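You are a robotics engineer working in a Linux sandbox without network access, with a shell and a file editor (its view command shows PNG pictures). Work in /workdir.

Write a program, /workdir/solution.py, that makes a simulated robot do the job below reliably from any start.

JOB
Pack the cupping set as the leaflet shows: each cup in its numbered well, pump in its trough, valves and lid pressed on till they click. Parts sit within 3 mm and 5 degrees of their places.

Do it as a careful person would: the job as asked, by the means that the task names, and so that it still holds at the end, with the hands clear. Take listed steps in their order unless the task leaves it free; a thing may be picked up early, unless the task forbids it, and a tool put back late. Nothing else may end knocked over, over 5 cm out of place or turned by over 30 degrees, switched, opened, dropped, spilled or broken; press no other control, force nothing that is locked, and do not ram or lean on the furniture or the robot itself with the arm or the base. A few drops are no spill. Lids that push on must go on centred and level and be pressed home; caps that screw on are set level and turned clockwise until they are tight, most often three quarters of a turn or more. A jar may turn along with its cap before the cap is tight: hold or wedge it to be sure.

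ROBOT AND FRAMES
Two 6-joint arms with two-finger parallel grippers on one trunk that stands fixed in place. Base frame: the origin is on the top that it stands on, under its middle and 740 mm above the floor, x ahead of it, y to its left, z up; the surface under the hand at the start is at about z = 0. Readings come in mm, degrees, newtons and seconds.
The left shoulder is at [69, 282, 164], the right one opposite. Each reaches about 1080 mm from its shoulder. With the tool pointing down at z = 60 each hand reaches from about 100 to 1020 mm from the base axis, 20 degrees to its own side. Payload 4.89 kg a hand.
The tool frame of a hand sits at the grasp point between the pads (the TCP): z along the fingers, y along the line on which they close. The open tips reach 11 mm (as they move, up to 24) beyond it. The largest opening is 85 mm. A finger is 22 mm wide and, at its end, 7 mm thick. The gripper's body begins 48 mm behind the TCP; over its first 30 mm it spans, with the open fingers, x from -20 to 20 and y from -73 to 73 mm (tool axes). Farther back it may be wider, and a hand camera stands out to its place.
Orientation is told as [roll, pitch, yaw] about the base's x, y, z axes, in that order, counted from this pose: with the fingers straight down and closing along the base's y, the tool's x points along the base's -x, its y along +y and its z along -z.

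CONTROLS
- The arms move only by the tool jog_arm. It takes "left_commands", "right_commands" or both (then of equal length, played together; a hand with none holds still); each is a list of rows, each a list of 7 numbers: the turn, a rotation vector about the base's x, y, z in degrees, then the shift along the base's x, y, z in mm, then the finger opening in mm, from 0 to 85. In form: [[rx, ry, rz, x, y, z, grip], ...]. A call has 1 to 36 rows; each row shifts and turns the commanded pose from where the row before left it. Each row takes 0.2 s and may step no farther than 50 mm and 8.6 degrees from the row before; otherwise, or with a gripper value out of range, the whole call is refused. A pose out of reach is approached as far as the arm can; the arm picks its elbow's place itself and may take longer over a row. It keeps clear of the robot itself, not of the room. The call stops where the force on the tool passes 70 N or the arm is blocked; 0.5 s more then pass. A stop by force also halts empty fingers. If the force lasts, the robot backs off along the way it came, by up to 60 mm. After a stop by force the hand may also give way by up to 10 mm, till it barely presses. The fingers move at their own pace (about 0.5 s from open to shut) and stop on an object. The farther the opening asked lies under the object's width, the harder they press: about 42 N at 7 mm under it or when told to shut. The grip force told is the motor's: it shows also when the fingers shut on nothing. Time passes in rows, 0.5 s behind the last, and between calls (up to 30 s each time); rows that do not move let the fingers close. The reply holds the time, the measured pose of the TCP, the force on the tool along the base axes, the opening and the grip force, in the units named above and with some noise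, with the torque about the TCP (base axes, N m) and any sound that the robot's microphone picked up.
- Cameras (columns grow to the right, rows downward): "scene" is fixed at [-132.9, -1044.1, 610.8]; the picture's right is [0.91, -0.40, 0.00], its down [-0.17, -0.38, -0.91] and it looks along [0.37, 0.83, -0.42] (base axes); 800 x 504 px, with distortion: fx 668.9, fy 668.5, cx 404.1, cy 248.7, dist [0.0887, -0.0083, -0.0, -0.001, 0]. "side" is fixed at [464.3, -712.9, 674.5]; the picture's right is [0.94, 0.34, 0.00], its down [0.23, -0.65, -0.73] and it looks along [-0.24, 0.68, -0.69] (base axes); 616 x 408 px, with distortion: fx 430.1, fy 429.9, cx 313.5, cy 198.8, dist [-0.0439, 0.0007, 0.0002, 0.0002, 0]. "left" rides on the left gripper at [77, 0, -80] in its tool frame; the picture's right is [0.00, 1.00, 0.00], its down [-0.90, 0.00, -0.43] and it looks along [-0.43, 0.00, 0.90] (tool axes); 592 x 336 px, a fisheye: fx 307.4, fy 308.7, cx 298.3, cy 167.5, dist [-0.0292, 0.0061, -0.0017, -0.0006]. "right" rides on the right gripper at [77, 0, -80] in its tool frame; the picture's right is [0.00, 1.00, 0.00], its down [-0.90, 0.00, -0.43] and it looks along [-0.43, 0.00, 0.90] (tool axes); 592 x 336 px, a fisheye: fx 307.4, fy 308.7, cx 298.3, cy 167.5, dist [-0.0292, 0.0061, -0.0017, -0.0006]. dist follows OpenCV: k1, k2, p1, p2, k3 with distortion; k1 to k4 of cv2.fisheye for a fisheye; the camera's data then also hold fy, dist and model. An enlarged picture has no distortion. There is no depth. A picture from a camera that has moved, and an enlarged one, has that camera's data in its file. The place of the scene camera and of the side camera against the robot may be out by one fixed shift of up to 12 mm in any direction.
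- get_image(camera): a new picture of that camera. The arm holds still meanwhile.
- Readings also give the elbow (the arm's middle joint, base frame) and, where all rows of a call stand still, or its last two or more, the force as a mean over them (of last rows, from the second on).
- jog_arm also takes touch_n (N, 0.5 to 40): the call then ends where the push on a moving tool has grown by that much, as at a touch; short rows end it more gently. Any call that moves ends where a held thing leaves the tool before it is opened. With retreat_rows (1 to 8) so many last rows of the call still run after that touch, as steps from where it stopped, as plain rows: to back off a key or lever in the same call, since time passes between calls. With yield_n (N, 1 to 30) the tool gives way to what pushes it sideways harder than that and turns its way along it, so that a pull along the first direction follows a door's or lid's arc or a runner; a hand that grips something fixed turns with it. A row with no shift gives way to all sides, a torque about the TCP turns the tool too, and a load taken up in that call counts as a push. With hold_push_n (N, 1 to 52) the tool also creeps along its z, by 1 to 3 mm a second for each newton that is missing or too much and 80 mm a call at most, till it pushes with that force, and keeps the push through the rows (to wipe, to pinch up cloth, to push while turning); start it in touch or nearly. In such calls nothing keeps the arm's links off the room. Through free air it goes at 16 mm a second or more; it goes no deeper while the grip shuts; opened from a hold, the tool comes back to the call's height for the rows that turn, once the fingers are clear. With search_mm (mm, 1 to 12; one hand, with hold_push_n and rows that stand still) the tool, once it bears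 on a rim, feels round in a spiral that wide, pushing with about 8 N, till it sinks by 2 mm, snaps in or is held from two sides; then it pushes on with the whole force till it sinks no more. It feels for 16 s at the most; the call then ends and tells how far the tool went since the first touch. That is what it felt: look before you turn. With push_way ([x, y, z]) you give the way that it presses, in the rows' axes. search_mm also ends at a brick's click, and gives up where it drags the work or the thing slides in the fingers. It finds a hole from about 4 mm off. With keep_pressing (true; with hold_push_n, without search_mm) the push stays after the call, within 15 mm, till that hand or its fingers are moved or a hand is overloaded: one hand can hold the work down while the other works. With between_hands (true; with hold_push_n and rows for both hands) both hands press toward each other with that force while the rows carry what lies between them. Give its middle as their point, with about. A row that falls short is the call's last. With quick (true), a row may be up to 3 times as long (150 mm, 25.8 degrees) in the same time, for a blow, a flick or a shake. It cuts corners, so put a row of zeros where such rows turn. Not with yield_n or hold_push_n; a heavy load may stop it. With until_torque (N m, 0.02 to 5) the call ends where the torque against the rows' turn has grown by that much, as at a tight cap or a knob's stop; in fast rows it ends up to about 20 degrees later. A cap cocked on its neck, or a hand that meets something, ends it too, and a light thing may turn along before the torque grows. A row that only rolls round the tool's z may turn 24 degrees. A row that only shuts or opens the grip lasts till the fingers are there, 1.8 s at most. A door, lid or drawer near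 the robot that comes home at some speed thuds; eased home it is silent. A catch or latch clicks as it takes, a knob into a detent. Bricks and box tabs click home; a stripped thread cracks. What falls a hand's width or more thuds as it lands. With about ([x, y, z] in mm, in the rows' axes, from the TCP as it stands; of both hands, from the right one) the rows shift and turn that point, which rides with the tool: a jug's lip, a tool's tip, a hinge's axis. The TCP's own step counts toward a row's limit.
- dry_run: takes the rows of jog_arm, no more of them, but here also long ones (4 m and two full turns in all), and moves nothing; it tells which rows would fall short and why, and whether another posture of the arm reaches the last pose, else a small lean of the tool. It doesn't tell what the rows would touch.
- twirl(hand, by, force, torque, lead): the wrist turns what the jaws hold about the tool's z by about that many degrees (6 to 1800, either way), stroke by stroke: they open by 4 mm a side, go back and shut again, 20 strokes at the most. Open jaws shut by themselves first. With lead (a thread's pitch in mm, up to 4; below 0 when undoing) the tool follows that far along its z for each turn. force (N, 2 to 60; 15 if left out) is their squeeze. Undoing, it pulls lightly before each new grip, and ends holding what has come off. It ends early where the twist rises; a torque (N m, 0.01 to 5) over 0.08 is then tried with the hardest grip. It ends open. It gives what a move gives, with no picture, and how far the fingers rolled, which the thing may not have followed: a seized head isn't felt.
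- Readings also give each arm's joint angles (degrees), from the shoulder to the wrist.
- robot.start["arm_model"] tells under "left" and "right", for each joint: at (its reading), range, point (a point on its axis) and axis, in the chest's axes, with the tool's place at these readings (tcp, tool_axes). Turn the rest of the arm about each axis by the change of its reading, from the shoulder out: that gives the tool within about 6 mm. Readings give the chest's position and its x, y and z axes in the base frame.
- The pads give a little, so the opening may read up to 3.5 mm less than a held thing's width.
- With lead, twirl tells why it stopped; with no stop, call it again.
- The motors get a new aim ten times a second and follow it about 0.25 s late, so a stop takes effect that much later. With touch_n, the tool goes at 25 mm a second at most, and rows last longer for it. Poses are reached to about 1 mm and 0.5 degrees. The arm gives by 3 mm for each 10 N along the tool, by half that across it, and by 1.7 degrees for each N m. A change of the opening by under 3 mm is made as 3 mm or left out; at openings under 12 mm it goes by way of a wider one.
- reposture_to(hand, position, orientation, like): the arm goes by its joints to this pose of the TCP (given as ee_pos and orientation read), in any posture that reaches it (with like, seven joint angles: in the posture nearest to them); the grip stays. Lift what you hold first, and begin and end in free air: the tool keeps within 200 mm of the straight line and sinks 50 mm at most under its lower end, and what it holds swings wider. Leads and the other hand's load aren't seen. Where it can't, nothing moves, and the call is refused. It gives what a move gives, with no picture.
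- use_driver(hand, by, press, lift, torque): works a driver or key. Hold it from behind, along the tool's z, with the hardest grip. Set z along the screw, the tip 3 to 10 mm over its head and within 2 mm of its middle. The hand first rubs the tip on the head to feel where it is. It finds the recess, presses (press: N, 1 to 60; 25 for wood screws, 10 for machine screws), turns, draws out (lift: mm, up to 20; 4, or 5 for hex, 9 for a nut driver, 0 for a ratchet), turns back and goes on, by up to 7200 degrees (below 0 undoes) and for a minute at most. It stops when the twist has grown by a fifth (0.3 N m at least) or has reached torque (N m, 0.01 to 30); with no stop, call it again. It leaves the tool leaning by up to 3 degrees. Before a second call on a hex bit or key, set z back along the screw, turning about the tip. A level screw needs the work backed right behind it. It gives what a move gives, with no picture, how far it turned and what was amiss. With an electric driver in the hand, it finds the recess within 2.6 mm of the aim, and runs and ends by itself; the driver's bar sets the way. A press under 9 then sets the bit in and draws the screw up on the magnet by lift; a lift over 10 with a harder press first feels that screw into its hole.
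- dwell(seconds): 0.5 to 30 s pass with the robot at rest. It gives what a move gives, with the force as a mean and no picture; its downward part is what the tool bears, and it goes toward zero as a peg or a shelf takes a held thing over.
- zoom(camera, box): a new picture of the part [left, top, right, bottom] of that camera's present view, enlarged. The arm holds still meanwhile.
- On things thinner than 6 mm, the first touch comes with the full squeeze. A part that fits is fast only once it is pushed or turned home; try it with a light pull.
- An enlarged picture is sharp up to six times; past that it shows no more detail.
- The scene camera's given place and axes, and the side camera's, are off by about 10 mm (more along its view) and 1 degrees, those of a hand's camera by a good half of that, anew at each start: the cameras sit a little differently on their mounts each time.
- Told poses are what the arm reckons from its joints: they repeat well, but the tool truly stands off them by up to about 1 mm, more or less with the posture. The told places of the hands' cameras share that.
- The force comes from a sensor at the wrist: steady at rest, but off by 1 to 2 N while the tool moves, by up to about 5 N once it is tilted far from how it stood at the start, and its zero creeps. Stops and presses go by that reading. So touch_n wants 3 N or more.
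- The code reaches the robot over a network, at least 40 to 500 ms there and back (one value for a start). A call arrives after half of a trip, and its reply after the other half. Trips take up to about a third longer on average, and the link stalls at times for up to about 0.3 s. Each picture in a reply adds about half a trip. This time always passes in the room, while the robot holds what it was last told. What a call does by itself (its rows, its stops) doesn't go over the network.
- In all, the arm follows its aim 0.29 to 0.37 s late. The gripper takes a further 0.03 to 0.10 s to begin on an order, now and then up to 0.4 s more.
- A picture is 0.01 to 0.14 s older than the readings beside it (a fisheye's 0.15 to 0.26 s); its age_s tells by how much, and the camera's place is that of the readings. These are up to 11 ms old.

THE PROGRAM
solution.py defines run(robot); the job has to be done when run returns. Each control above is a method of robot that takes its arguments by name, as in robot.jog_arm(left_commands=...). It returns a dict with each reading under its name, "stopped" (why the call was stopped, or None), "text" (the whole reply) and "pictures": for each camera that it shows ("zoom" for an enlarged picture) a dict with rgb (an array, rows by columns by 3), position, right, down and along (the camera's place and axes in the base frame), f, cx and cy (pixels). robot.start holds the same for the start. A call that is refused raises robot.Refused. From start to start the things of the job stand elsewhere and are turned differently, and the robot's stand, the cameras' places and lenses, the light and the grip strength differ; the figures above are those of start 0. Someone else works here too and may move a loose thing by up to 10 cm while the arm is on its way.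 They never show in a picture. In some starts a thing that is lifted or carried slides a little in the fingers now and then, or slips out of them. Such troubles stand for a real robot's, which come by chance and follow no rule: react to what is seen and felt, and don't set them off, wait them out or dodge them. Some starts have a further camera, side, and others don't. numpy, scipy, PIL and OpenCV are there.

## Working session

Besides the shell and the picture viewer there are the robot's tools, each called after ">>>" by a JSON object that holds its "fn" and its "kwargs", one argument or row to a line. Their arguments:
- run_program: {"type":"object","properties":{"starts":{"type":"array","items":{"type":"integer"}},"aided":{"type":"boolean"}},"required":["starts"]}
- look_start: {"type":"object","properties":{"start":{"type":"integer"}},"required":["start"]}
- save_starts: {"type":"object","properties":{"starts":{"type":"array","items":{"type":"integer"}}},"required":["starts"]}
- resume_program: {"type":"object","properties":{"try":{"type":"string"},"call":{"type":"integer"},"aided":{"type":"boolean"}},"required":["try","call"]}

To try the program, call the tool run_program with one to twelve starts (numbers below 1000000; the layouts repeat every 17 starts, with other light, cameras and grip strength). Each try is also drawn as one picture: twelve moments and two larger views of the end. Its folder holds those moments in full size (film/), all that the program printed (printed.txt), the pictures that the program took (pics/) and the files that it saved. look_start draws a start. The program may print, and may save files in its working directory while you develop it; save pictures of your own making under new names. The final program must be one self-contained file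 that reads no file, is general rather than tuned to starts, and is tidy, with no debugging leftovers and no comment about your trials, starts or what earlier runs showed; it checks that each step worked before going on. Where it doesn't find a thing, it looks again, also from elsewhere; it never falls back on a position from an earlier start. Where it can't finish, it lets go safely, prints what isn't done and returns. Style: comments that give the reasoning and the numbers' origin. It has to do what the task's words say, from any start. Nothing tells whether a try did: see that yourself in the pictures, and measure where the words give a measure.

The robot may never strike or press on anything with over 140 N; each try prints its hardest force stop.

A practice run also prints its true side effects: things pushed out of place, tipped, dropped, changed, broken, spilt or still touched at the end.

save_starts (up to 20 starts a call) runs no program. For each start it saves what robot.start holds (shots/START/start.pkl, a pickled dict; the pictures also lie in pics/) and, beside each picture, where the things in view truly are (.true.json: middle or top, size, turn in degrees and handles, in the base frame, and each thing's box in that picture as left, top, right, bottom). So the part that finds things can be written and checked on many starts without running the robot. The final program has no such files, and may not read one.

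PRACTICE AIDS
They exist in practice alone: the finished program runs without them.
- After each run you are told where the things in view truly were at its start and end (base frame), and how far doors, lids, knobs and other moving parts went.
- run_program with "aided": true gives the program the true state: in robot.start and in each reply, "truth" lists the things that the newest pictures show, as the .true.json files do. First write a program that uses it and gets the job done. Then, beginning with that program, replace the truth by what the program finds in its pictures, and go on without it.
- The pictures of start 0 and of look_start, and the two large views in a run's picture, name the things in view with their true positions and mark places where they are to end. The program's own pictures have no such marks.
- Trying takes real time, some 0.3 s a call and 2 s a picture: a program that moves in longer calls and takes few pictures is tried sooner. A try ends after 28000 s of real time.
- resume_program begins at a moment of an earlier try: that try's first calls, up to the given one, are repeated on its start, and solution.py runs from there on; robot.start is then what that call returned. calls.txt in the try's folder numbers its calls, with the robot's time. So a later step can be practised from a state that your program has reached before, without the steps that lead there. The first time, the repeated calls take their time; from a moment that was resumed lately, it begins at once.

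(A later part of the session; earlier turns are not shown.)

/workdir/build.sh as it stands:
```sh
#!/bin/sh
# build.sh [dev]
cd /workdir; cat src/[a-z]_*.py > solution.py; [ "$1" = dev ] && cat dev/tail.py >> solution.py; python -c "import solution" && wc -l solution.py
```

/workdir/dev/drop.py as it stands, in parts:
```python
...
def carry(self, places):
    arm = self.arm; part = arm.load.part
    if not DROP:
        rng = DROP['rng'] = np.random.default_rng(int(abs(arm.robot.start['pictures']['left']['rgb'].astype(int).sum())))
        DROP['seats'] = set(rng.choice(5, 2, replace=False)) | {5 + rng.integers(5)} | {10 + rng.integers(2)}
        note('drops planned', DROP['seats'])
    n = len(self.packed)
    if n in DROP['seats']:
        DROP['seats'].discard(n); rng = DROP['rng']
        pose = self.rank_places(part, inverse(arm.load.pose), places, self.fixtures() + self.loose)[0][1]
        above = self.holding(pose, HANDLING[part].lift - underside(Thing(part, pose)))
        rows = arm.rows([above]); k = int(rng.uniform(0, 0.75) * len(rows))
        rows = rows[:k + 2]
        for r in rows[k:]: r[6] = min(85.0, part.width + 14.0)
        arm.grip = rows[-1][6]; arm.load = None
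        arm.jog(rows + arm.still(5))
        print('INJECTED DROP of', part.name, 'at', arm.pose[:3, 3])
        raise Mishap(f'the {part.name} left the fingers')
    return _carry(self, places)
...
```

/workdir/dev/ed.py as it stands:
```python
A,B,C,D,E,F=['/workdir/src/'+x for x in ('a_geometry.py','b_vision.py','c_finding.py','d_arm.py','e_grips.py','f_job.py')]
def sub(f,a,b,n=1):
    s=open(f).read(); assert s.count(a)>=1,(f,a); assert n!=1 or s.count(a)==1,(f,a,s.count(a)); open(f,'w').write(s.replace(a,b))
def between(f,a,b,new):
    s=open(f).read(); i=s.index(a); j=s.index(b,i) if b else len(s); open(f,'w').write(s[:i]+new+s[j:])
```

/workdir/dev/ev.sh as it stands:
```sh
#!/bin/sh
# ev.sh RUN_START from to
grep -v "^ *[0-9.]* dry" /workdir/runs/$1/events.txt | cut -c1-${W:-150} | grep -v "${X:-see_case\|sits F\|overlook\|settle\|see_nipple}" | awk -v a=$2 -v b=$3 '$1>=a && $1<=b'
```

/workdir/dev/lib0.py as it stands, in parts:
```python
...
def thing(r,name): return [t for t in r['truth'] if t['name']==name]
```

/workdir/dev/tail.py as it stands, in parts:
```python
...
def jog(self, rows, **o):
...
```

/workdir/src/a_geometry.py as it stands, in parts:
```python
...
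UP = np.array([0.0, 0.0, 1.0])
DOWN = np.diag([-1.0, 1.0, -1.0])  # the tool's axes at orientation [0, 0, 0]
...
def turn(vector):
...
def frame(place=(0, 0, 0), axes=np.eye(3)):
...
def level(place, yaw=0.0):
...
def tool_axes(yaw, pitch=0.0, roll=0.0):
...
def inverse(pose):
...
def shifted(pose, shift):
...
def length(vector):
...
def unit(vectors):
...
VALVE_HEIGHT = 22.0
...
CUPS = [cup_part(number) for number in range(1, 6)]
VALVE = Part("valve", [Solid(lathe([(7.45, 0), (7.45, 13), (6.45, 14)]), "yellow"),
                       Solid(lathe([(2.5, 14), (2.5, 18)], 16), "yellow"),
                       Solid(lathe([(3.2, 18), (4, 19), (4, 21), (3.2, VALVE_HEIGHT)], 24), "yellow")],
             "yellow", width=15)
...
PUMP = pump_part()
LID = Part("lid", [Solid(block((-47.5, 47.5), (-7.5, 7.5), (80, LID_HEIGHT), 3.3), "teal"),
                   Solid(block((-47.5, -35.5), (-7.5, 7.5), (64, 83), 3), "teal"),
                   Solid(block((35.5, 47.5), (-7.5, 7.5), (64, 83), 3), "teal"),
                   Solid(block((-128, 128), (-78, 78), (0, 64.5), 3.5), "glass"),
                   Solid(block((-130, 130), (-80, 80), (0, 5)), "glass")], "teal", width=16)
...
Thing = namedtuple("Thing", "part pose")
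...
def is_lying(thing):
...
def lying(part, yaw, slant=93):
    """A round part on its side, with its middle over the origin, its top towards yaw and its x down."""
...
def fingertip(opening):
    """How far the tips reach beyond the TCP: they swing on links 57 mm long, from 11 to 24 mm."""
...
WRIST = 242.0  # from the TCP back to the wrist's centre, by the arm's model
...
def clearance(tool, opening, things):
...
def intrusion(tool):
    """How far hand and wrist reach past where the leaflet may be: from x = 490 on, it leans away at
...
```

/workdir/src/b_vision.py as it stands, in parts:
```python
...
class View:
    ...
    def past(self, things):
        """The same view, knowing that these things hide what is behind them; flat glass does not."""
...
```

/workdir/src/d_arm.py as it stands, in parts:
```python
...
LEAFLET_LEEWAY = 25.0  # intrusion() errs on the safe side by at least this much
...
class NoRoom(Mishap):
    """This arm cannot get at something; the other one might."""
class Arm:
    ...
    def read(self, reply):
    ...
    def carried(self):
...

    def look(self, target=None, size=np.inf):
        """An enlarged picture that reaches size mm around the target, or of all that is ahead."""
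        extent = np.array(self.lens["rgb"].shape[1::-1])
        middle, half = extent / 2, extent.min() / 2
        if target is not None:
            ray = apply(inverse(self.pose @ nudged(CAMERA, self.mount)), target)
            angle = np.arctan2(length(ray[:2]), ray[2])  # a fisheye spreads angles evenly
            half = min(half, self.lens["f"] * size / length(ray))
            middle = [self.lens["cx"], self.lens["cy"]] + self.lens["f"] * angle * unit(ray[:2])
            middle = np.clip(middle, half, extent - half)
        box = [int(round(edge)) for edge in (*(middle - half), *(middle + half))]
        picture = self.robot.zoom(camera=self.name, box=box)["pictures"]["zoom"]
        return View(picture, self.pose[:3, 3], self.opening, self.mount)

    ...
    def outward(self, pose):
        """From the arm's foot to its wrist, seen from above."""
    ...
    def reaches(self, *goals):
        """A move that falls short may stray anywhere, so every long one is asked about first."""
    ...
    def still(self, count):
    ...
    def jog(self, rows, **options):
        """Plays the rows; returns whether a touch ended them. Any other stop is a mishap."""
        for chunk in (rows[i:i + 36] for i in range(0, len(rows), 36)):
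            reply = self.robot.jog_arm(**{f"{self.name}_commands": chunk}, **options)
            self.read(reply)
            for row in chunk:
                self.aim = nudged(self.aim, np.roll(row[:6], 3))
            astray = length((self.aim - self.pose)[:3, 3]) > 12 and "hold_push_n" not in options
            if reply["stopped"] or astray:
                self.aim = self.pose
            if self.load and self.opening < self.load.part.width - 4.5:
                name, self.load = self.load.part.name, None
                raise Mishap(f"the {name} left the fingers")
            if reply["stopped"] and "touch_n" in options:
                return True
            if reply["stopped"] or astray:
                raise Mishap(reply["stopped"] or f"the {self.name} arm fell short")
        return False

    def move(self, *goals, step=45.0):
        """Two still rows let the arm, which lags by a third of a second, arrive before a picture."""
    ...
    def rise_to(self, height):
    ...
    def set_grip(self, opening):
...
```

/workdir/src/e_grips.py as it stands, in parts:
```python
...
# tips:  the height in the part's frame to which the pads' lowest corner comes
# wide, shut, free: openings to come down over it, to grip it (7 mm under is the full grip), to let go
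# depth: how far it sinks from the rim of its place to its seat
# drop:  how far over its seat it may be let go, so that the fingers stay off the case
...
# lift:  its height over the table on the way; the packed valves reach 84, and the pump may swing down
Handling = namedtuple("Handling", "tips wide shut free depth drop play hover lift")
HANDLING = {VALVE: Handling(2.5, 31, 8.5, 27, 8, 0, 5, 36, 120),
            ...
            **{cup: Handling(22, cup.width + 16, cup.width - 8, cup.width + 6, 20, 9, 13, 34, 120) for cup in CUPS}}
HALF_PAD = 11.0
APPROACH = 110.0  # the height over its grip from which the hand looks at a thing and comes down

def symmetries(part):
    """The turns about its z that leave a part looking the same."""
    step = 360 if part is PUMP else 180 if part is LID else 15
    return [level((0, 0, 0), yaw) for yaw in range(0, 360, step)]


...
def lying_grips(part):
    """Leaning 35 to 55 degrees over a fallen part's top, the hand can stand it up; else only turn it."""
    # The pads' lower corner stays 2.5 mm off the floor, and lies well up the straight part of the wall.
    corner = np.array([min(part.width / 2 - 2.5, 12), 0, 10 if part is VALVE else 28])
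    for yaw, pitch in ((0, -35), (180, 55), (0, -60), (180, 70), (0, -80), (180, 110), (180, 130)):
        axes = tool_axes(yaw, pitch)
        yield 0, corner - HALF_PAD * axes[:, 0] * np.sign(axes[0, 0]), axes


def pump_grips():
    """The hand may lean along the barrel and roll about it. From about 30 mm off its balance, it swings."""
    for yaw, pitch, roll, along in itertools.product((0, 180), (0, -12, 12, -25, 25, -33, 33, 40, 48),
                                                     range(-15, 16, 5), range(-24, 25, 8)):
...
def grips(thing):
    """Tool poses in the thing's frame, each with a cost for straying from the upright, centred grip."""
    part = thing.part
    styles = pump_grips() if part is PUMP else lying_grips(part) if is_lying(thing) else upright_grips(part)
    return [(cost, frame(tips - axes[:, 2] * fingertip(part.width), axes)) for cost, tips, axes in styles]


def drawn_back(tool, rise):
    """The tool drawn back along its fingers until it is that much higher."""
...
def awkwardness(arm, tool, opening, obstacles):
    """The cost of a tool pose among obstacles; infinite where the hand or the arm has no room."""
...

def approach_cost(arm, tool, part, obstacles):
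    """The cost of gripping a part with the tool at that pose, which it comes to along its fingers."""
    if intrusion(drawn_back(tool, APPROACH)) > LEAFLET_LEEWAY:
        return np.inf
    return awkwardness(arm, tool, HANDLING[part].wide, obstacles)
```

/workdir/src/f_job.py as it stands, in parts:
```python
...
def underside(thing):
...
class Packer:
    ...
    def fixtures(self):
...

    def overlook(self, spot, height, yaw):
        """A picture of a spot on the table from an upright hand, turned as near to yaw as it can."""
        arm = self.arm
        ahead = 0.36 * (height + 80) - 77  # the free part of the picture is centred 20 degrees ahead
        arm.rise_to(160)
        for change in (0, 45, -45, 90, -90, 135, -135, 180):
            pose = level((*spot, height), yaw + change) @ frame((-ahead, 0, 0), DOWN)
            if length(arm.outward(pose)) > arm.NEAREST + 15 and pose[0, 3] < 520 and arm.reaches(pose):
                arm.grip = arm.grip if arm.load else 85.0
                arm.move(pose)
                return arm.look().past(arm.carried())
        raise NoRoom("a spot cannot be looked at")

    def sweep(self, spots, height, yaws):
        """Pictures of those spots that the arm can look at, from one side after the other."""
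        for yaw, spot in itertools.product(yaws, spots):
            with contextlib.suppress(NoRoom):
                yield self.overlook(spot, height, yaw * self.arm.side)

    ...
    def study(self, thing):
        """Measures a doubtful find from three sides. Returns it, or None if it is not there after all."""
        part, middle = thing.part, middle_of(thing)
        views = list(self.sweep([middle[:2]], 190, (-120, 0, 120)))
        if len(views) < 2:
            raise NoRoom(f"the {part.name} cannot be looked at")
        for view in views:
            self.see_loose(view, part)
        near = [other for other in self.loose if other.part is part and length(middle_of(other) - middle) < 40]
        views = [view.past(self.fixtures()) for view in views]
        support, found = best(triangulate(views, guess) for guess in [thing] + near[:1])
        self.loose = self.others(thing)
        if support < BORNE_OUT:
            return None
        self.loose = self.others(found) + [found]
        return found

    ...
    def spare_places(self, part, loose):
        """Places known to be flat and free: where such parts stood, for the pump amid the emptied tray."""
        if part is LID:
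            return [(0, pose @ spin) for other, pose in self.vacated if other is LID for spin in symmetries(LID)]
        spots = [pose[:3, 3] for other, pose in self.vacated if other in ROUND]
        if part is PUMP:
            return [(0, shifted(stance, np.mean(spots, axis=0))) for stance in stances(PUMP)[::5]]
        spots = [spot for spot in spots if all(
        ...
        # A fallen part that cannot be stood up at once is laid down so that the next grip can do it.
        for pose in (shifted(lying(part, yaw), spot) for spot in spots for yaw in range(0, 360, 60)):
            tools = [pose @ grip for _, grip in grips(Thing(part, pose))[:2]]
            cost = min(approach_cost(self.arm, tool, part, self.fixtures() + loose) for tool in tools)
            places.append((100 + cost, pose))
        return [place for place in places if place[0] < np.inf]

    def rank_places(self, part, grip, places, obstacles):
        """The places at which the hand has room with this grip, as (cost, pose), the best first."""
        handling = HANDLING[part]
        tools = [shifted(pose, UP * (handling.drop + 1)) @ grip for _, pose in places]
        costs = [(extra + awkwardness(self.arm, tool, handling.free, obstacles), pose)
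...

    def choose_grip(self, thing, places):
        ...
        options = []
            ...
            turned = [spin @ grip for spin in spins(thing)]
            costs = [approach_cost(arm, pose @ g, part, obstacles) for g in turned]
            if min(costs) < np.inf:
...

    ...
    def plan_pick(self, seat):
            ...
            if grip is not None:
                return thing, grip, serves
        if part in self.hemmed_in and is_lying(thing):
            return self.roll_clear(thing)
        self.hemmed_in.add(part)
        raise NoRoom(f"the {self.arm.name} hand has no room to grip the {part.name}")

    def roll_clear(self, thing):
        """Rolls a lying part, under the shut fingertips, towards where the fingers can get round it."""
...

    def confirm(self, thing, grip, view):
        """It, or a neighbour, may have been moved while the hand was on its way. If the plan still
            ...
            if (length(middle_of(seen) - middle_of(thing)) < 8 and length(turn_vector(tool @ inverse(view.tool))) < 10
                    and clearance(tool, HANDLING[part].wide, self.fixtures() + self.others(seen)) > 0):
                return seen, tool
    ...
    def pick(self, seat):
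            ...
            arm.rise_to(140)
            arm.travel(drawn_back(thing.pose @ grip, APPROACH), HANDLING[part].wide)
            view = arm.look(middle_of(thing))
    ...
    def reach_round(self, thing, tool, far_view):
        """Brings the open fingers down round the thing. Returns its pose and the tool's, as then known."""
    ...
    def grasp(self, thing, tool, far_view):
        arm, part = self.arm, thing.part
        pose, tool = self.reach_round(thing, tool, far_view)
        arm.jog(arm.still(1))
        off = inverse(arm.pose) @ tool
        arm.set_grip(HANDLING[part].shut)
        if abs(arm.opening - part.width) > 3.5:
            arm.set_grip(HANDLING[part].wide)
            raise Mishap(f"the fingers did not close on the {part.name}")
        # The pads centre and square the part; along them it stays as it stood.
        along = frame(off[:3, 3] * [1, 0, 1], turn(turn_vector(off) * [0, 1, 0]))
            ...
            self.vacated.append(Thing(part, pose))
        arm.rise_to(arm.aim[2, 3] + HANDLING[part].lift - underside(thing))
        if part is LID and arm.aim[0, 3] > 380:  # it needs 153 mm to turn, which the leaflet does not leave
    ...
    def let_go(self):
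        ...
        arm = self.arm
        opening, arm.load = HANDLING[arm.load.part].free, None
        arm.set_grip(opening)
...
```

```bash
cd /workdir && cat > /tmp/e.py <<'EOF'
exec(open('dev/ed.py').read())
# --- leaning look
between(F,"    def overlook(","    def sweep(",'''    def overlook(self, spot, height, yaw):
        """A picture of a spot on the table from above, with the hand turned as near to yaw as it can."""
        arm = self.arm
        ahead = 0.36 * (height + 80) - 77  # the free part of the picture is centred 20 degrees ahead
        out = np.r_[spot - arm.foot, 0]    # near the arm's foot, a lean keeps the wrist farther out
        lean = np.degrees(np.arcsin(np.clip((arm.NEAREST + 45 - length(out)) / (height + WRIST), 0, 0.6)))
        pivot = frame((*spot, 0), turn(lean * np.cross(UP, unit(out))))
        arm.rise_to(160)
        for change in (0, 45, -45, 90, -90, 135, -135, 180):
            pose = pivot @ level(UP * height, yaw + change) @ frame((-ahead, 0, 0), DOWN)
            if length(arm.outward(pose)) > arm.NEAREST + 15 and pose[0, 3] < 520 and arm.reaches(pose):
                arm.grip = arm.grip if arm.load else 85.0
                arm.move(pose)
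                return arm.look().past(arm.carried())
        raise NoRoom("a spot cannot be looked at")

''')
sub(F,"""            raise NoRoom(f"the {part.name} cannot be looked at")
""","""            return thing
""")
# --- by its ends instead of rolling
between(F,"    def roll_clear(","    def confirm(","")
sub(F,"""        if part in self.hemmed_in and is_lying(thing):
            return self.roll_clear(thing)
""","")
sub(E,"""# wide, shut, free: openings to come down over it, to grip it (7 mm under is the full grip), to let go
""","""# span:  its width between the pads
# wide, shut, free: openings to come down over it, to grip it (7 mm under is the full grip), to let go
""")
between(E,"Handling = namedtuple","HALF_PAD =",'''Handling = namedtuple("Handling", "tips span wide shut free depth drop play hover lift")
HANDLING = {cup: Handling(22, cup.width, cup.width + 16, cup.width - 8, cup.width + 6, 20, 9, 13, 34, 120)
            for cup in CUPS}
HANDLING[VALVE] = Handling(2.5, VALVE.width, 31, 8.5, 27, 8, 0, 5, 36, 120)
HANDLING[PUMP] = Handling(-8, PUMP.width, 37, 18, 35, 9, 6, 7.5, 26, 195)
HANDLING[LID] = Handling(70, LID.width, 40, 0, 40, 8, 0, 5, 18, 120)
BY_ITS_ENDS = HANDLING[VALVE]._replace(span=VALVE_HEIGHT, wide=36, shut=18, free=32)
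''')
sub(E,'''def symmetries(part):''','''def handling_of(part, grip):
    """grip is the tool's pose in the part's frame; only a fallen valve is ever taken along its z."""
    return BY_ITS_ENDS if part is VALVE and abs(grip[2, 1]) > 0.7 else HANDLING[part]


def symmetries(part):''')
sub(E,'''        yield 0, corner - HALF_PAD * axes[:, 0] * np.sign(axes[0, 0]), axes
''','''        yield 0, corner - HALF_PAD * axes[:, 0] * np.sign(axes[0, 0]), axes
    if part is VALVE:  # one that has rolled against a wall can still be taken by its ends
        for yaw, pitch, aside in itertools.product((90, -90), (0, -20, 20), (0, -6, 6)):
            axes = turn([0, -90, 0]) @ tool_axes(yaw, pitch)
            yield 50 + abs(aside), (corner[0] - HALF_PAD * abs(axes[0, 0]), aside, VALVE_HEIGHT / 2), axes
''')
sub(E,'''    return [(cost, frame(tips - axes[:, 2] * fingertip(part.width), axes)) for cost, tips, axes in styles]''',
'''    return [(cost, frame(tips - axes[:, 2] * fingertip(handling_of(part, axes).span), axes))
            for cost, tips, axes in styles]''')
between(E,"def approach_cost(",None,'''def approach_cost(arm, thing, grip, obstacles):
    """The cost of taking a thing with that grip; the hand comes to it along its fingers."""
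    tool = thing.pose @ grip
    if intrusion(drawn_back(tool, APPROACH)) > LEAFLET_LEEWAY:
        return np.inf
    return awkwardness(arm, tool, handling_of(thing.part, grip).wide, obstacles)
''')
sub(D,'''            if self.load and self.opening < self.load.part.width - 4.5:''','''            if self.load and self.opening < self.handling().span - 4.5:''')
sub(D,'''    def look(self, target''','''    def handling(self):
        return handling_of(self.load.part, inverse(self.load.pose))

    def look(self, target''')
sub(F,'''        for pose in (shifted(lying(part, yaw), spot) for spot in spots for yaw in range(0, 360, 60)):
            tools = [pose @ grip for _, grip in grips(Thing(part, pose))[:2]]
            cost = min(approach_cost(self.arm, tool, part, self.fixtures() + loose) for tool in tools)
            places.append((100 + cost, pose))
''','''        for spot, yaw in itertools.product(spots, range(0, 360, 60)):
            laid = Thing(part, shifted(lying(part, yaw), spot))
            cost = min(approach_cost(self.arm, laid, grip, self.fixtures() + loose) for _, grip in grips(laid)[:2])
            places.append((100 + cost, laid.pose))
''')
sub(F,'''        handling = HANDLING[part]
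        tools = [''','''        handling = handling_of(part, grip)
        tools = [''')
sub(F,"approach_cost(arm, pose @ g, part, obstacles)","approach_cost(arm, thing, g, obstacles)")
sub(F,"clearance(tool, HANDLING[part].wide, self.fixtures()","clearance(tool, self.arm.grip, self.fixtures()")
sub(F,"APPROACH), HANDLING[part].wide)","APPROACH), handling_of(part, grip).wide)")
sub(F,'''        arm, part = self.arm, thing.part
        pose, tool = self.reach_round(thing, tool, far_view)
        arm.jog(arm.still(1))
        off = inverse(arm.pose) @ tool
        arm.set_grip(HANDLING[part].shut)
        if abs(arm.opening - part.width) > 3.5:
            arm.set_grip(HANDLING[part].wide)
''','''        arm, part = self.arm, thing.part
        pose, tool = self.reach_round(thing, tool, far_view)
        handling = handling_of(part, inverse(pose) @ tool)
        arm.jog(arm.still(1))
        off = inverse(arm.pose) @ tool
        arm.set_grip(handling.shut)
        if abs(arm.opening - handling.span) > 3.5:
            arm.set_grip(handling.wide)
''')
sub(F,"arm.aim[2, 3] + HANDLING[part].lift - underside(thing))","arm.aim[2, 3] + handling.lift - underside(thing))")
sub(F,"opening, arm.load = HANDLING[arm.load.part].free, None","opening, arm.load = arm.handling().free, None")
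EOF
python /tmp/e.py && sed -i '/roll_clear/d' dev/tail.py && grep -n "approach_cost\|HANDLING\[" dev/*.py src/*.py | cut -c1-170; ./build.sh dev; grep -n " 12[67][0-9]\.[0-9] s" runs/031_start5/calls.txt
```

```text
dev/drop.py:16:        above = self.holding(pose, HANDLING[part].lift - underside(Thing(part, pose)))
src/e_grips.py:16:HANDLING[VALVE] = Handling(2.5, VALVE.width, 31, 8.5, 27, 8, 0, 5, 36, 120)
src/e_grips.py:17:HANDLING[PUMP] = Handling(-8, PUMP.width, 37, 18, 35, 9, 6, 7.5, 26, 195)
src/e_grips.py:18:HANDLING[LID] = Handling(70, LID.width, 40, 0, 40, 8, 0, 5, 18, 120)
src/e_grips.py:19:BY_ITS_ENDS = HANDLING[VALVE]._replace(span=VALVE_HEIGHT, wide=36, shut=18, free=32)
src/e_grips.py:26:    return BY_ITS_ENDS if part is VALVE and abs(grip[2, 1]) > 0.7 else HANDLING[part]
src/e_grips.py:45:        yield 0.15 * abs(pitch), (16 * sine, 0, HANDLING[part].tips + HALF_PAD * abs(sine)), axes
src/e_grips.py:67:        depth = min(-HANDLING[PUMP].tips, (10.5 - 24.5 * abs(rolled[2, 1])) / rolled[2, 2])
src/e_grips.py:106:def approach_cost(arm, thing, grip, obstacles):
src/f_job.py:298:            cost = min(approach_cost(self.arm, laid, grip, self.fixtures() + loose) for _, grip in grips(laid)[:2])
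src/f_job.py:317:            costs = [approach_cost(arm, thing, g, obstacles) for g in turned]
src/f_job.py:446:            above = self.holding(pose, HANDLING[part].lift - underside(Thing(part, pose)))
src/f_job.py:471:        hover = self.holding(self.case @ place, HANDLING[part].hover)
src/f_job.py:487:        handling = HANDLING[part]
1715 solution.py
628:628 1264.6 s jog_arm
629:629 1265.9 s jog_arm
630:630 1265.9 s dry_run
631:631 1270.2 s jog_arm
632:632 1270.3 s dry_run
633:633 1274.2 s jog_arm
634:634 1274.3 s dry_run
635:635 1278.2 s jog_arm
636:636 1278.2 s dry_run
```

```bash
cd /workdir && sed -i "s/DROP\['seats'\] = .*/DROP['seats'] = set(rng.choice(5, 1, replace=False)) | set(5 + rng.choice(5, 3, replace=False)) | {10 + rng.integers(2)}/" dev/drop.py && sed -i "s/rng.uniform(0, 0.75)/rng.uniform(0, 0.6)/" dev/drop.py && ./build.sh dev && cat dev/drop.py >> solution.py
```

```text
1715 solution.py
```

>>> {"fn": "run_program", "kwargs": {
  "starts": [5,31,12,9,2],
  "aided": true
}}

```text
start 5: the program ran to its end; ended at 1103 s after 635 calls; force stops 0; side effects: none; picture: runs/032_start5/film.png
truly, at the start (base frame, mm): cupping case middle [322.0, 28.0, 17.0], turned -8.0 degrees; largest suction cup middle [402.0, -350.0, 36.0], turned -98.0 degrees; large suction cup middle [423.0, -192.0, 36.0], turned -98.0 degrees; middle suction cup middle [322.0, -304.0, 36.0], turned -98.0 degrees; small suction cup middle [417.0, -272.0, 36.0], turned -98.0 degrees; smallest suction cup middle [340.0, -206.0, 36.0], turned -98.0 degrees; hand suction pump middle [271.0, 379.0, 18.0], turned -77.0 degrees; yellow valve middle [246.0, -156.0, 15.0], turned 82.0 degrees; yellow valve middle [240.0, -201.0, 15.0], turned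 82.0 degrees; yellow valve middle [234.0, -247.0, 15.0], turned 82.0 degrees; yellow valve middle [228.0, -293.0, 15.0], turned 82.0 degrees; yellow valve middle [222.0, -338.0, 15.0], turned 82.0 degrees; cupping case lid middle [481.0, 428.0, 57.0], turned 177.0 degrees; cupping set leaflet middle [635.0, 40.0, 133.0], turned -90.0 degrees; black pump tray middle [363.0, 359.0, 7.0], turned -94.0 degrees; black cupping tray middle [318.0, -258.0, 6.0], turned -98.0 degrees
truly, at the end (base frame, mm): cupping case middle [322.0, 28.0, 17.0], turned -8.0 degrees; largest suction cup middle [241.0, 75.0, 38.0], turned -90.0 degrees; large suction cup middle [308.0, 67.0, 38.0], turned -79.0 degrees; middle suction cup middle [371.0, 58.0, 38.0], turned -19.0 degrees; small suction cup middle [427.0, 51.0, 38.0], turned -58.0 degrees; smallest suction cup middle [416.0, -20.0, 38.0], turned -93.0 degrees; hand suction pump middle [285.0, -9.0, 31.0], turned -8.0 degrees; yellow valve middle [241.0, 75.0, 73.0], turned 89.0 degrees; yellow valve middle [416.0, -20.0, 73.0], turned 95.0 degrees; yellow valve middle [308.0, 67.0, 73.0], turned 104.0 degrees; yellow valve middle [371.0, 58.0, 73.0], turned 120.0 degrees; yellow valve middle [427.0, 51.0, 73.0], turned 103.0 degrees; cupping case lid middle [322.0, 28.0, 74.0], turned 172.0 degrees
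180 INJECTED DROP of cup 3 at [ 338.1 -184.   163.6]
180 Setback: the cup 3 left the fingers.
438 INJECTED DROP of valve at [288.3  -9.5 146.9]
438 Setback: the valve left the fingers.
557 INJECTED DROP of valve at [370.3  57.7 146. ]
557 Setback: the valve left the fingers.
681 INJECTED DROP of valve at [ 286.8 -220.8  149.6]
681 Setback: the valve left the fingers.
923 INJECTED DROP of pump at [286.  117.8 228. ]
923 Setback: the pump left the fingers.
1096 The cupping set is packed.

start 31: the program ran to its end; ended at 3975 s after 1660 calls; force stops 0; side effects: none; picture: runs/032_start31/film.png
truly, at the start (base frame, mm): cupping case middle [247.0, -58.0, 17.0], turned 96.0 degrees; largest suction cup middle [442.0, -446.0, 36.0], turned -86.0 degrees; large suction cup middle [431.0, -286.0, 36.0], turned -86.0 degrees; middle suction cup middle [355.0, -417.0, 36.0], turned -86.0 degrees; small suction cup middle [442.0, -366.0, 36.0], turned -86.0 degrees; smallest suction cup middle [353.0, -316.0, 36.0], turned -86.0 degrees; hand suction pump middle [270.0, 249.0, 18.0], turned -90.0 degrees; yellow valve middle [251.0, -286.0, 15.0], turned 94.0 degrees; yellow valve middle [254.0, -332.0, 15.0], turned 94.0 degrees; yellow valve middle [257.0, -378.0, 15.0], turned 94.0 degrees; yellow valve middle [260.0, -424.0, 15.0], turned 94.0 degrees; yellow valve middle [263.0, -470.0, 15.0], turned 94.0 degrees; cupping case lid middle [410.0, 245.0, 62.0], turned -90.0 degrees; cupping set leaflet middle [630.0, -40.0, 133.0], turned -90.0 degrees; black pump tray middle [355.0, 245.0, 7.0], turned -90.0 degrees; black cupping tray middle [342.0, -372.0, 6.0], turned -86.0 degrees
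truly, at the end (base frame, mm): cupping case middle [247.0, -58.0, 17.0], turned 96.0 degrees; largest suction cup middle [220.0, -148.0, 38.0], turned -40.0 degrees; large suction cup middle [215.0, -81.0, 38.0], turned -21.0 degrees; middle suction cup middle [208.0, -17.0, 38.0], turned -4.0 degrees; small suction cup middle [202.0, 36.0, 38.0], turned -139.0 degrees; smallest suction cup middle [274.0, 44.0, 38.0], turned -81.0 degrees; hand suction pump middle [290.0, -86.0, 31.0], turned 95.0 degrees; yellow valve middle [220.0, -148.0, 73.0], turned 134.0 degrees; yellow valve middle [215.0, -81.0, 73.0], turned 128.0 degrees; yellow valve middle [274.0, 44.0, 73.0], turned 70.0 degrees; yellow valve middle [208.0, -17.0, 73.0], turned 172.0 degrees; yellow valve middle [202.0, 36.0, 73.0], turned 143.0 degrees; cupping case lid middle [247.0, -58.0, 74.0], turned 96.0 degrees
117 Setback: the cup 1 is no longer under the fingers.
316 INJECTED DROP of cup 3 at [ 340.6 -332.3  164. ]
316 Setback: the cup 3 left the fingers.
718 INJECTED DROP of valve at [ 242.6 -256.   149.1]
718 Setback: the valve left the fingers.
894 INJECTED DROP of valve at [ 265.9 -259.1  149.8]
894 Setback: the valve left the fingers.
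1160 INJECTED DROP of valve at [ 417.6 -431.5  149.9]
1160 Setback: the valve left the fingers.
1517 INJECTED DROP of pump at [272.5 187.5 224.9]
1517 Setback: the pump left the fingers.
1752 Setback: the pump does not go in.
1947 Setback: the case is not where it was.
2120 Setback: the case is not where it was.
2322 Setback: the case is not where it was.
2527 Setback: the case is not where it was.
2677 Setback: the case is not where it was.
2813 Setback: the case is not where it was.
2950 Setback: the case is not where it was.
3091 Setback: the pump left the fingers.
3298 Setback: the case is not where it was.
3474 Setback: the case is not where it was.
3532 Setback: the case is not where it was.
3719 Setback: the case is not where it was.
3965 Not finished: the case is nowhere to be seen. Still to pack: lid.

start 12: the program ran to its end; ended at 747 s after 299 calls; force stops 0; side effects: none; picture: runs/032_start12/film.png
truly, at the start (base frame, mm): cupping case middle [346.0, -58.0, 17.0], turned -18.0 degrees; largest suction cup middle [406.0, -463.0, 36.0], turned -90.0 degrees; large suction cup middle [406.0, -303.0, 36.0], turned -90.0 degrees; middle suction cup middle [321.0, -428.0, 36.0], turned -90.0 degrees; small suction cup middle [411.0, -383.0, 36.0], turned -90.0 degrees; smallest suction cup middle [326.0, -328.0, 36.0], turned -90.0 degrees; hand suction pump middle [181.0, 249.0, 14.0], turned -80.0 degrees; yellow valve middle [226.0, -291.0, 15.0], turned 90.0 degrees; yellow valve middle [226.0, -337.0, 15.0], turned 90.0 degrees; yellow valve middle [226.0, -383.0, 15.0], turned 90.0 degrees; yellow valve middle [226.0, -429.0, 15.0], turned 90.0 degrees; yellow valve middle [226.0, -475.0, 15.0], turned 90.0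 degrees; cupping case lid middle [506.0, 300.0, 59.0], turned -166.0 degrees; cupping set leaflet middle [630.0, -149.0, 133.0], turned -91.0 degrees; black cupping tray middle [311.0, -383.0, 6.0], turned -90.0 degrees; black pump tray middle [371.0, 238.0, 7.0], turned -89.0 degrees
truly, at the end (base frame, mm): cupping case middle [346.0, -58.0, 17.0], turned -18.0 degrees; largest suction cup middle [273.0, 4.0, 38.0], turned -63.0 degrees; large suction cup middle [415.0, -207.0, 25.0], turned 56.0 degrees; middle suction cup middle [399.0, -37.0, 38.0], turned -75.0 degrees; small suction cup middle [451.0, -53.0, 38.0], turned -3.0 degrees; smallest suction cup middle [431.0, -122.0, 38.0], turned -92.0 degrees; hand suction pump middle [181.0, 249.0, 14.0], turned -80.0 degrees; yellow valve middle [226.0, -291.0, 15.0], turned 90.0 degrees; yellow valve middle [226.0, -337.0, 15.0], turned 90.0 degrees; yellow valve middle [226.0, -383.0, 15.0], turned 90.0 degrees; yellow valve middle [226.0, -429.0, 15.0], turned 90.0 degrees; yellow valve middle [226.0, -475.0, 15.0], turned 90.0 degrees; cupping case lid middle [506.0, 300.0, 59.0], turned -166.0 degrees
232 INJECTED DROP of cup 2 at [ 376.8 -181.1  164.3]
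232 Setback: the cup 2 left the fingers.
294 Setback: the right hand has no room to grip the cup 2.
525 Setback: the right hand has no room to grip the cup 2.
585 Setback: the left hand has no room to grip the cup 2.
645 Setback: the right hand has no room to grip the cup 2.
705 Setback: the left hand has no room to grip the cup 2.
705 Not finished: the cup 2 failed again and again. Still to pack: cup 2, valve 1, valve 2, valve 3, valve 4, valve 5, pump, lid.

start 9: the program ran to its end; ended at 1370 s after 673 calls; force stops 0; side effects: none; picture: runs/032_start9/film.png
truly, at the start (base frame, mm): cupping case middle [281.0, 38.0, 17.0], turned 20.0 degrees; largest suction cup middle [402.0, -397.0, 36.0], turned -106.0 degrees; large suction cup middle [445.0, -243.0, 36.0], turned -106.0 degrees; middle suction cup middle [330.0, -340.0, 36.0], turned -106.0 degrees; small suction cup middle [428.0, -321.0, 36.0], turned -106.0 degrees; smallest suction cup middle [361.0, -245.0, 36.0], turned -106.0 degrees; hand suction pump middle [279.0, 344.0, 18.0], turned -93.0 degrees; yellow valve middle [275.0, -183.0, 15.0], turned 74.0 degrees; yellow valve middle [262.0, -227.0, 15.0], turned 74.0 degrees; yellow valve middle [250.0, -271.0, 15.0], turned 74.0 degrees; yellow valve middle [238.0, -316.0, 15.0], turned 74.0 degrees; yellow valve middle [225.0, -360.0, 15.0], turned 74.0 degrees; cupping case lid middle [419.0, 332.0, 62.0], turned -93.0 degrees; cupping set leaflet middle [634.0, 0.0, 133.0], turned -90.0 degrees; black pump tray middle [364.0, 335.0, 7.0], turned -93.0 degrees; black cupping tray middle [332.0, -294.0, 6.0], turned -106.0 degrees
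truly, at the end (base frame, mm): cupping case middle [281.0, 38.0, 17.0], turned 20.0 degrees; largest suction cup middle [186.0, 40.0, 38.0], turned -102.0 degrees; large suction cup middle [251.0, 65.0, 38.0], turned -8.0 degrees; middle suction cup middle [311.0, 87.0, 38.0], turned -83.0 degrees; small suction cup middle [362.0, 105.0, 38.0], turned -59.0 degrees; smallest suction cup middle [387.0, 39.0, 38.0], turned 37.0 degrees; hand suction pump middle [266.0, -11.0, 31.0], turned 20.0 degrees; yellow valve middle [362.0, 105.0, 73.0], turned -9.0 degrees; yellow valve middle [186.0, 40.0, 73.0], turned 110.0 degrees; yellow valve middle [251.0, 65.0, 73.0], turned 110.0 degrees; yellow valve middle [311.0, 87.0, 73.0], turned 110.0 degrees; yellow valve middle [387.0, 39.0, 73.0], turned 86.0 degrees; cupping case lid middle [281.0, 38.0, 74.0], turned -160.0 degrees
145 Setback: the cup 2 is no longer under the fingers.
371 INJECTED DROP of cup 5 at [ 367.9 -163.4  166.2]
371 Setback: the cup 5 left the fingers.
526 INJECTED DROP of valve at [200.3   5.2 147.2]
526 Setback: the valve left the fingers.
788 INJECTED DROP of valve at [ 278.8 -190.4  148.4]
788 Setback: the valve left the fingers.
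1018 INJECTED DROP of valve at [ 303.8 -148.6  149.3]
1018 Setback: the valve left the fingers.
1238 INJECTED DROP of lid at [336.6 202.9 214.3]
1238 Setback: the lid left the fingers.
1362 The cupping set is packed.

start 2: the program ran to its end; ended at 1552 s after 744 calls; force stops 0; side effects: none; picture: runs/032_start2/film.png
truly, at the start (base frame, mm): cupping case middle [320.0, 130.0, 17.0], turned 22.0 degrees; largest suction cup middle [412.0, -243.0, 36.0], turned -92.0 degrees; large suction cup middle [418.0, -83.0, 36.0], turned -92.0 degrees; middle suction cup middle [329.0, -205.0, 36.0], turned -92.0 degrees; small suction cup middle [420.0, -163.0, 36.0], turned -92.0 degrees; smallest suction cup middle [337.0, -105.0, 36.0], turned -92.0 degrees; hand suction pump middle [275.0, 465.0, 18.0], turned 100.0 degrees; yellow valve middle [239.0, -64.0, 15.0], turned 88.0 degrees; yellow valve middle [237.0, -110.0, 15.0], turned 88.0 degrees; yellow valve middle [235.0, -156.0, 15.0], turned 88.0 degrees; yellow valve middle [234.0, -202.0, 15.0], turned 88.0 degrees; yellow valve middle [232.0, -248.0, 15.0], turned 88.0 degrees; cupping case lid middle [410.0, 445.0, 62.0], turned -90.0 degrees; cupping set leaflet middle [633.0, 155.0, 133.0], turned -93.0 degrees; black pump tray middle [355.0, 445.0, 7.0], turned -90.0 degrees; black cupping tray middle [320.0, -159.0, 6.0], turned -92.0 degrees
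truly, at the end (base frame, mm): cupping case middle [320.0, 130.0, 17.0], turned 22.0 degrees; largest suction cup middle [226.0, 131.0, 38.0], turned -82.0 degrees; large suction cup middle [290.0, 158.0, 38.0], turned -73.0 degrees; middle suction cup middle [348.0, 180.0, 38.0], turned 6.0 degrees; small suction cup middle [400.0, 200.0, 38.0], turned -55.0 degrees; smallest suction cup middle [426.0, 133.0, 38.0], turned -86.0 degrees; hand suction pump middle [304.0, 80.0, 31.0], turned 22.0 degrees; yellow valve middle [226.0, 131.0, 73.0], turned 95.0 degrees; yellow valve middle [290.0, 158.0, 73.0], turned 94.0 degrees; yellow valve middle [400.0, 200.0, 73.0], turned 1.0 degrees; yellow valve middle [348.0, 180.0, 73.0], turned 110.0 degrees; yellow valve middle [426.0, 133.0, 73.0], turned 96.0 degrees; cupping case lid middle [320.0, 130.0, 74.0], turned -158.0 degrees
117 INJECTED DROP of cup 1 at [280.8  18.1 161.4]
117 Setback: the cup 1 left the fingers.
392 Setback: the cup 3 is no longer under the fingers.
729 INJECTED DROP of valve at [305.6  54.1 146.9]
729 Setback: the valve left the fingers.
871 INJECTED DROP of valve at [ 262.3 -164.2  148.9]
871 Setback: the valve left the fingers.
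1027 INJECTED DROP of valve at [ 290.1 -131.1  149.2]
1027 Setback: the valve left the fingers.
1294 INJECTED DROP of pump at [292.4 329.  228.1]
1294 Setback: the pump left the fingers.
1370 Setback: the left arm fell short.
1542 The cupping set is packed.
```

```bash
cd /workdir && X="NOTHING" W=175 dev/ev.sh 032_start31 1510 2130 | grep -v "see_loose\|settle" | head -75
```

```text
1514.1    grasp pump open 27.7 held [-0.4  0.  15.6]
1517.0 #654 jog_arm None thud
1517.0 >>> INJECTED DROP of pump at [272.5 187.5 224.9]
1517.0 >>> Setback: the pump left the fingers.
1520.3 pic 122 #657 sweep/overlook [282.9 -96.1 169.3  58.    0.3]
1527.5 pic 123 #660 sweep/overlook [ 296.5  -73.2  169.4 -122.     0.2]
1527.5    see_case s0.93 [246.4 -57.5   0.   95.5   0. ] err [-0.6  0.5  0. ] yaw 95.5/96 tilt 0.0/0
1527.5    sits False s0.22 [ 0.1  0.  -3.2] err [  53.3 -265.1    1.8] yaw 96.0/-104 tilt 1.7/90
1532.7 pic 124 #663 sweep/overlook [301.2 -92.  169.9 148.1   0.1]
1532.7    see_case s0.93 [246.2 -58.    0.   95.5   0. ] err [-0.8 -0.   0. ] yaw 95.5/96 tilt 0.0/0
1532.7    sits False s0.33 [2.1 1.7 0.9] err [  55.1 -263.9    5.9] yaw 95.4/-104 tilt 0.8/90
1538.6 pic 125 #666 sweep/overlook [324.3 369.  329.8 -90.2   0.9]
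1549.7 pic 126 #669 sweep/overlook [319.6 180.4 329.9 -90.1   0.3]
1558.5 pic 127 #672 sweep/overlook [ 242.9  194.1  189.6 -120.3    0.2]
1564.3 pic 128 #675 sweep/overlook [212.5 176.5 189.2  -0.4   0.2]
1570.1 pic 129 #678 sweep/overlook [242.5 159.4 189.7 119.8   0.4]
1570.1    study s0.71 [235.2 180.   26.3] err [-0.8  0.   0.3] yaw -103.9/-104 tilt 48.5/90
1608.6 pic 130 #683 pack/pick [ 293.9   43.9  152.9 -124.7   49.5]
1615.6 pic 131 #686 grasp/reach_round [ 264.9  110.7   90.9 -124.7   49.5]
1622.1    reach_round s0.00 err [-0.3 -0.1  1. ] yaw -104.0/-104 tilt 48.6/90 tool [ 243.4  161.1   43.8 -124.6   49.5]
1628.3    grasp pump open 27.7 held [ 0.  -0.  25.9]
1637.0 pic 132 #694 pack/insert [293.2 -70.5 229.8 105.2  36.3]
1637.0    see_load s0.54 [-0.7  0.3 27.2] pitch 36.9 err [-0.8 -0.4  0.6] yaw 94.3/94 tilt 3.4/140 moved [-1.2 -0.7  1.4]
1637.0    see_case s0.89 [246.  -57.9   0.   95.5   0. ] err [-1.   0.1  0. ] yaw 95.5/96 tilt 0.0/0
1644.2 pic 133 #698 insert/aim_at [293.1 -68.7  78.  106.6  39.5]
1644.2    see_load s0.55 [-0.9  0.3 27.5] pitch 37.9 err [-1.5  0.   0.3] yaw 95.1/95 tilt 1.2/140 moved [-0.7 -1.3  1.6]
1644.2    see_case s0.70 [246.1 -57.8   0.   95.6   0. ] err [-0.9  0.2  0. ] yaw 95.6/96 tilt 0.0/0
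1652.8    feel_to touch z 37.4
1652.8 pic 134 #702 insert/swung [293.1 -67.7  58.9 107.2  40.1]
1652.8    see_load s0.52 [-0.   0.3 26.3] pitch 30.7 err [-0.8 -0.2  0.9] yaw 97.3/97 tilt 6.8/140 moved [-0.5 -0.7  0.8]
1658.3 pic 135 #706 insert/aim_at [293.5 -71.   78.8 104.8  34. ]
1658.3    see_load s0.56 [-0.1  0.4 26.4] pitch 32.2 err [-1.2 -0.   0.9] yaw 95.3/95 tilt 1.3/140 moved [-0.4 -1.   1.1]
1658.3    see_case s0.68 [246.2 -58.    0.   95.5   0. ] err [-0.8 -0.  -0. ] yaw 95.5/96 tilt 0.0/0
1666.5 pic 136 #710 insert/swung [293.5 -70.   58.9 105.3  35.6]
1666.5    see_load s0.52 [ 0.4  0.4 25.6] pitch 26.2 err [-1.1 -0.6  0.4] yaw 96.4/97 tilt 6.0/141 moved [-0.1 -0.9 -0.5]
1672.0 pic 137 #714 insert/aim_at [293.8 -73.1  79.1 103.9  30.1]
1672.0    see_load s0.56 [ 0.3  0.4 25.4] pitch 26.6 err [-1.2 -0.3  0.4] yaw 95.4/95 tilt 1.2/141 moved [ 0.1 -0.9 -0.5]
1672.0    see_case s0.71 [246.3 -58.1   0.   95.6   0. ] err [-0.7 -0.1  0. ] yaw 95.6/96 tilt 0.0/0
1677.6    feel_to touch z 40.3
1681.9 pic 138 #720 insert/aim_at [293.9 -72.7  78.8 103.7  30.5]
1681.9    see_load s0.55 [ 0.4  0.4 25.4] pitch 24.8 err [-0.9 -0.1  0.2] yaw 95.7/96 tilt 2.4/141 moved [ 0.4 -0.5 -0.6]
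1681.9    see_case s0.66 [246.2 -57.9   0.   95.6   0. ] err [-0.8  0.1  0. ] yaw 95.6/96 tilt 0.0/0
1692.7 pic 139 #725 insert/swung [293.5 -72.2  60.  103.3  28.7]
1692.7    see_load s0.58 [ 0.4  0.5 25.1] pitch 20.0 err [-1.5  0.2 -0.7] yaw 96.6/97 tilt 4.7/141 moved [ 1.2 -0.8 -1.6]
1698.0 pic 140 #729 insert/aim_at [294.3 -74.9  80.  102.1  24.9]
1698.0    see_load s0.56 [ 0.7  0.5 24.6] pitch 19.1 err [-0.9  0.3  0.1] yaw 96.0/96 tilt 1.5/141 moved [ 1.1 -0.3 -1.3]
1698.0    see_case s0.65 [246.3 -58.2   0.   95.5   0. ] err [-0.7 -0.2 -0. ] yaw 95.5/96 tilt 0.0/0
1706.5    feel_to touch z 39.5
1710.8 pic 141 #736 insert/aim_at [294.7 -76.3  78.7 101.6  24.3]
1710.8    see_load s0.57 [-0.2  0.3 26.9] pitch 15.6 err [-1.2 -0.7  0.2] yaw 96.7/97 tilt 3.4/143 moved [-0.7 -1.   0.7]
1710.8    see_case s0.71 [246.3 -58.3   0.   95.6   0. ] err [-0.7 -0.3  0. ] yaw 95.6/96 tilt 0.0/0
1719.1    feel_to touch z 39.2
1723.6 pic 142 #743 insert/aim_at [295.5 -77.1  82.2 100.4  21.8]
1723.6    see_load s0.55 [-0.3  0.3 26.6] pitch 12.5 err [-0.7  0.2  0.5] yaw 96.1/96 tilt 3.6/144 moved [-0.1 -0.5  1.1]
1723.6    see_case s0.64 [246.3 -58.1   0.   95.6   0. ] err [-0.7 -0.1  0. ] yaw 95.6/96 tilt 0.0/0
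1729.4    feel_to touch z 38.9
1733.8 pic 143 #749 insert/aim_at [295.5 -78.6  82.2  99.7  19.6]
1733.8    see_load s0.59 [ 0.9  0.3 24.3] pitch 2.2 err [-1.2 -0.5  0.6] yaw 98.4/98 tilt 10.2/143 moved [ 0.5 -1.1 -1.4]
1733.8    see_case s0.70 [246.5 -58.3   0.   95.5   0. ] err [-0.5 -0.3  0. ] yaw 95.5/96 tilt 0.0/0
1750.4    feel_to touch z 38.9
1752.1 >>> Setback: the pump does not go in.
1769.1    feel_to touch z 27.7
1780.1 pic 144 #770 sweep/overlook [289.1 -98.2 169.7  90.9   0.2]
1787.3 pic 145 #773 sweep/overlook [289.5 -72.5 170.1 -89.1   0.2]
1787.3    see_case s0.91 [246.5 -58.    0.   95.4   0. ] err [-0.5 -0.   0. ] yaw 95.4/96 tilt 0.0/0
1787.3    sits False s0.25 [-0.2 -0.3  3.5] err [-47.9 290.1  16.5] yaw 95.6/94 tilt 1.9/180
1792.5 pic 146 #776 sweep/overlook [ 302.6  -85.5  170.1 -178.8    0.2]
1792.5    see_case s0.94 [246.4 -58.1   0.   95.5   0. ] err [-0.6 -0.1  0. ] yaw 95.5/96 tilt 0.0/0
1792.5    sits False s0.16 [0.  0.3 3.5] err [-47.8 290.6  16.5] yaw 95.0/94 tilt 1.7/180
1796.8 pic 147 #779 sweep/overlook [ 339.2 -357.7  190.2 -120.2    0.2]
1802.6 pic 148 #782 sweep/overlook [ 308.7 -374.9  189.5    0.1    0.1]
1811.4 pic 149 #785 sweep/overlook [ 338.2 -392.1  190.2  122.5    0.3]
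1811.4    study s0.96 [ 335.6 -375.8   17.8] err [-1.4  0.2 -0.2] yaw 93.7/94 tilt 2.0/180
1846.2 pic 150 #789 pack/pick [ 339.8 -381.8  143.9  -83.7    2.1]
1855.3 pic 151 #792 grasp/reach_round [ 335.2 -381.7   71.   -83.7    0.2]
```

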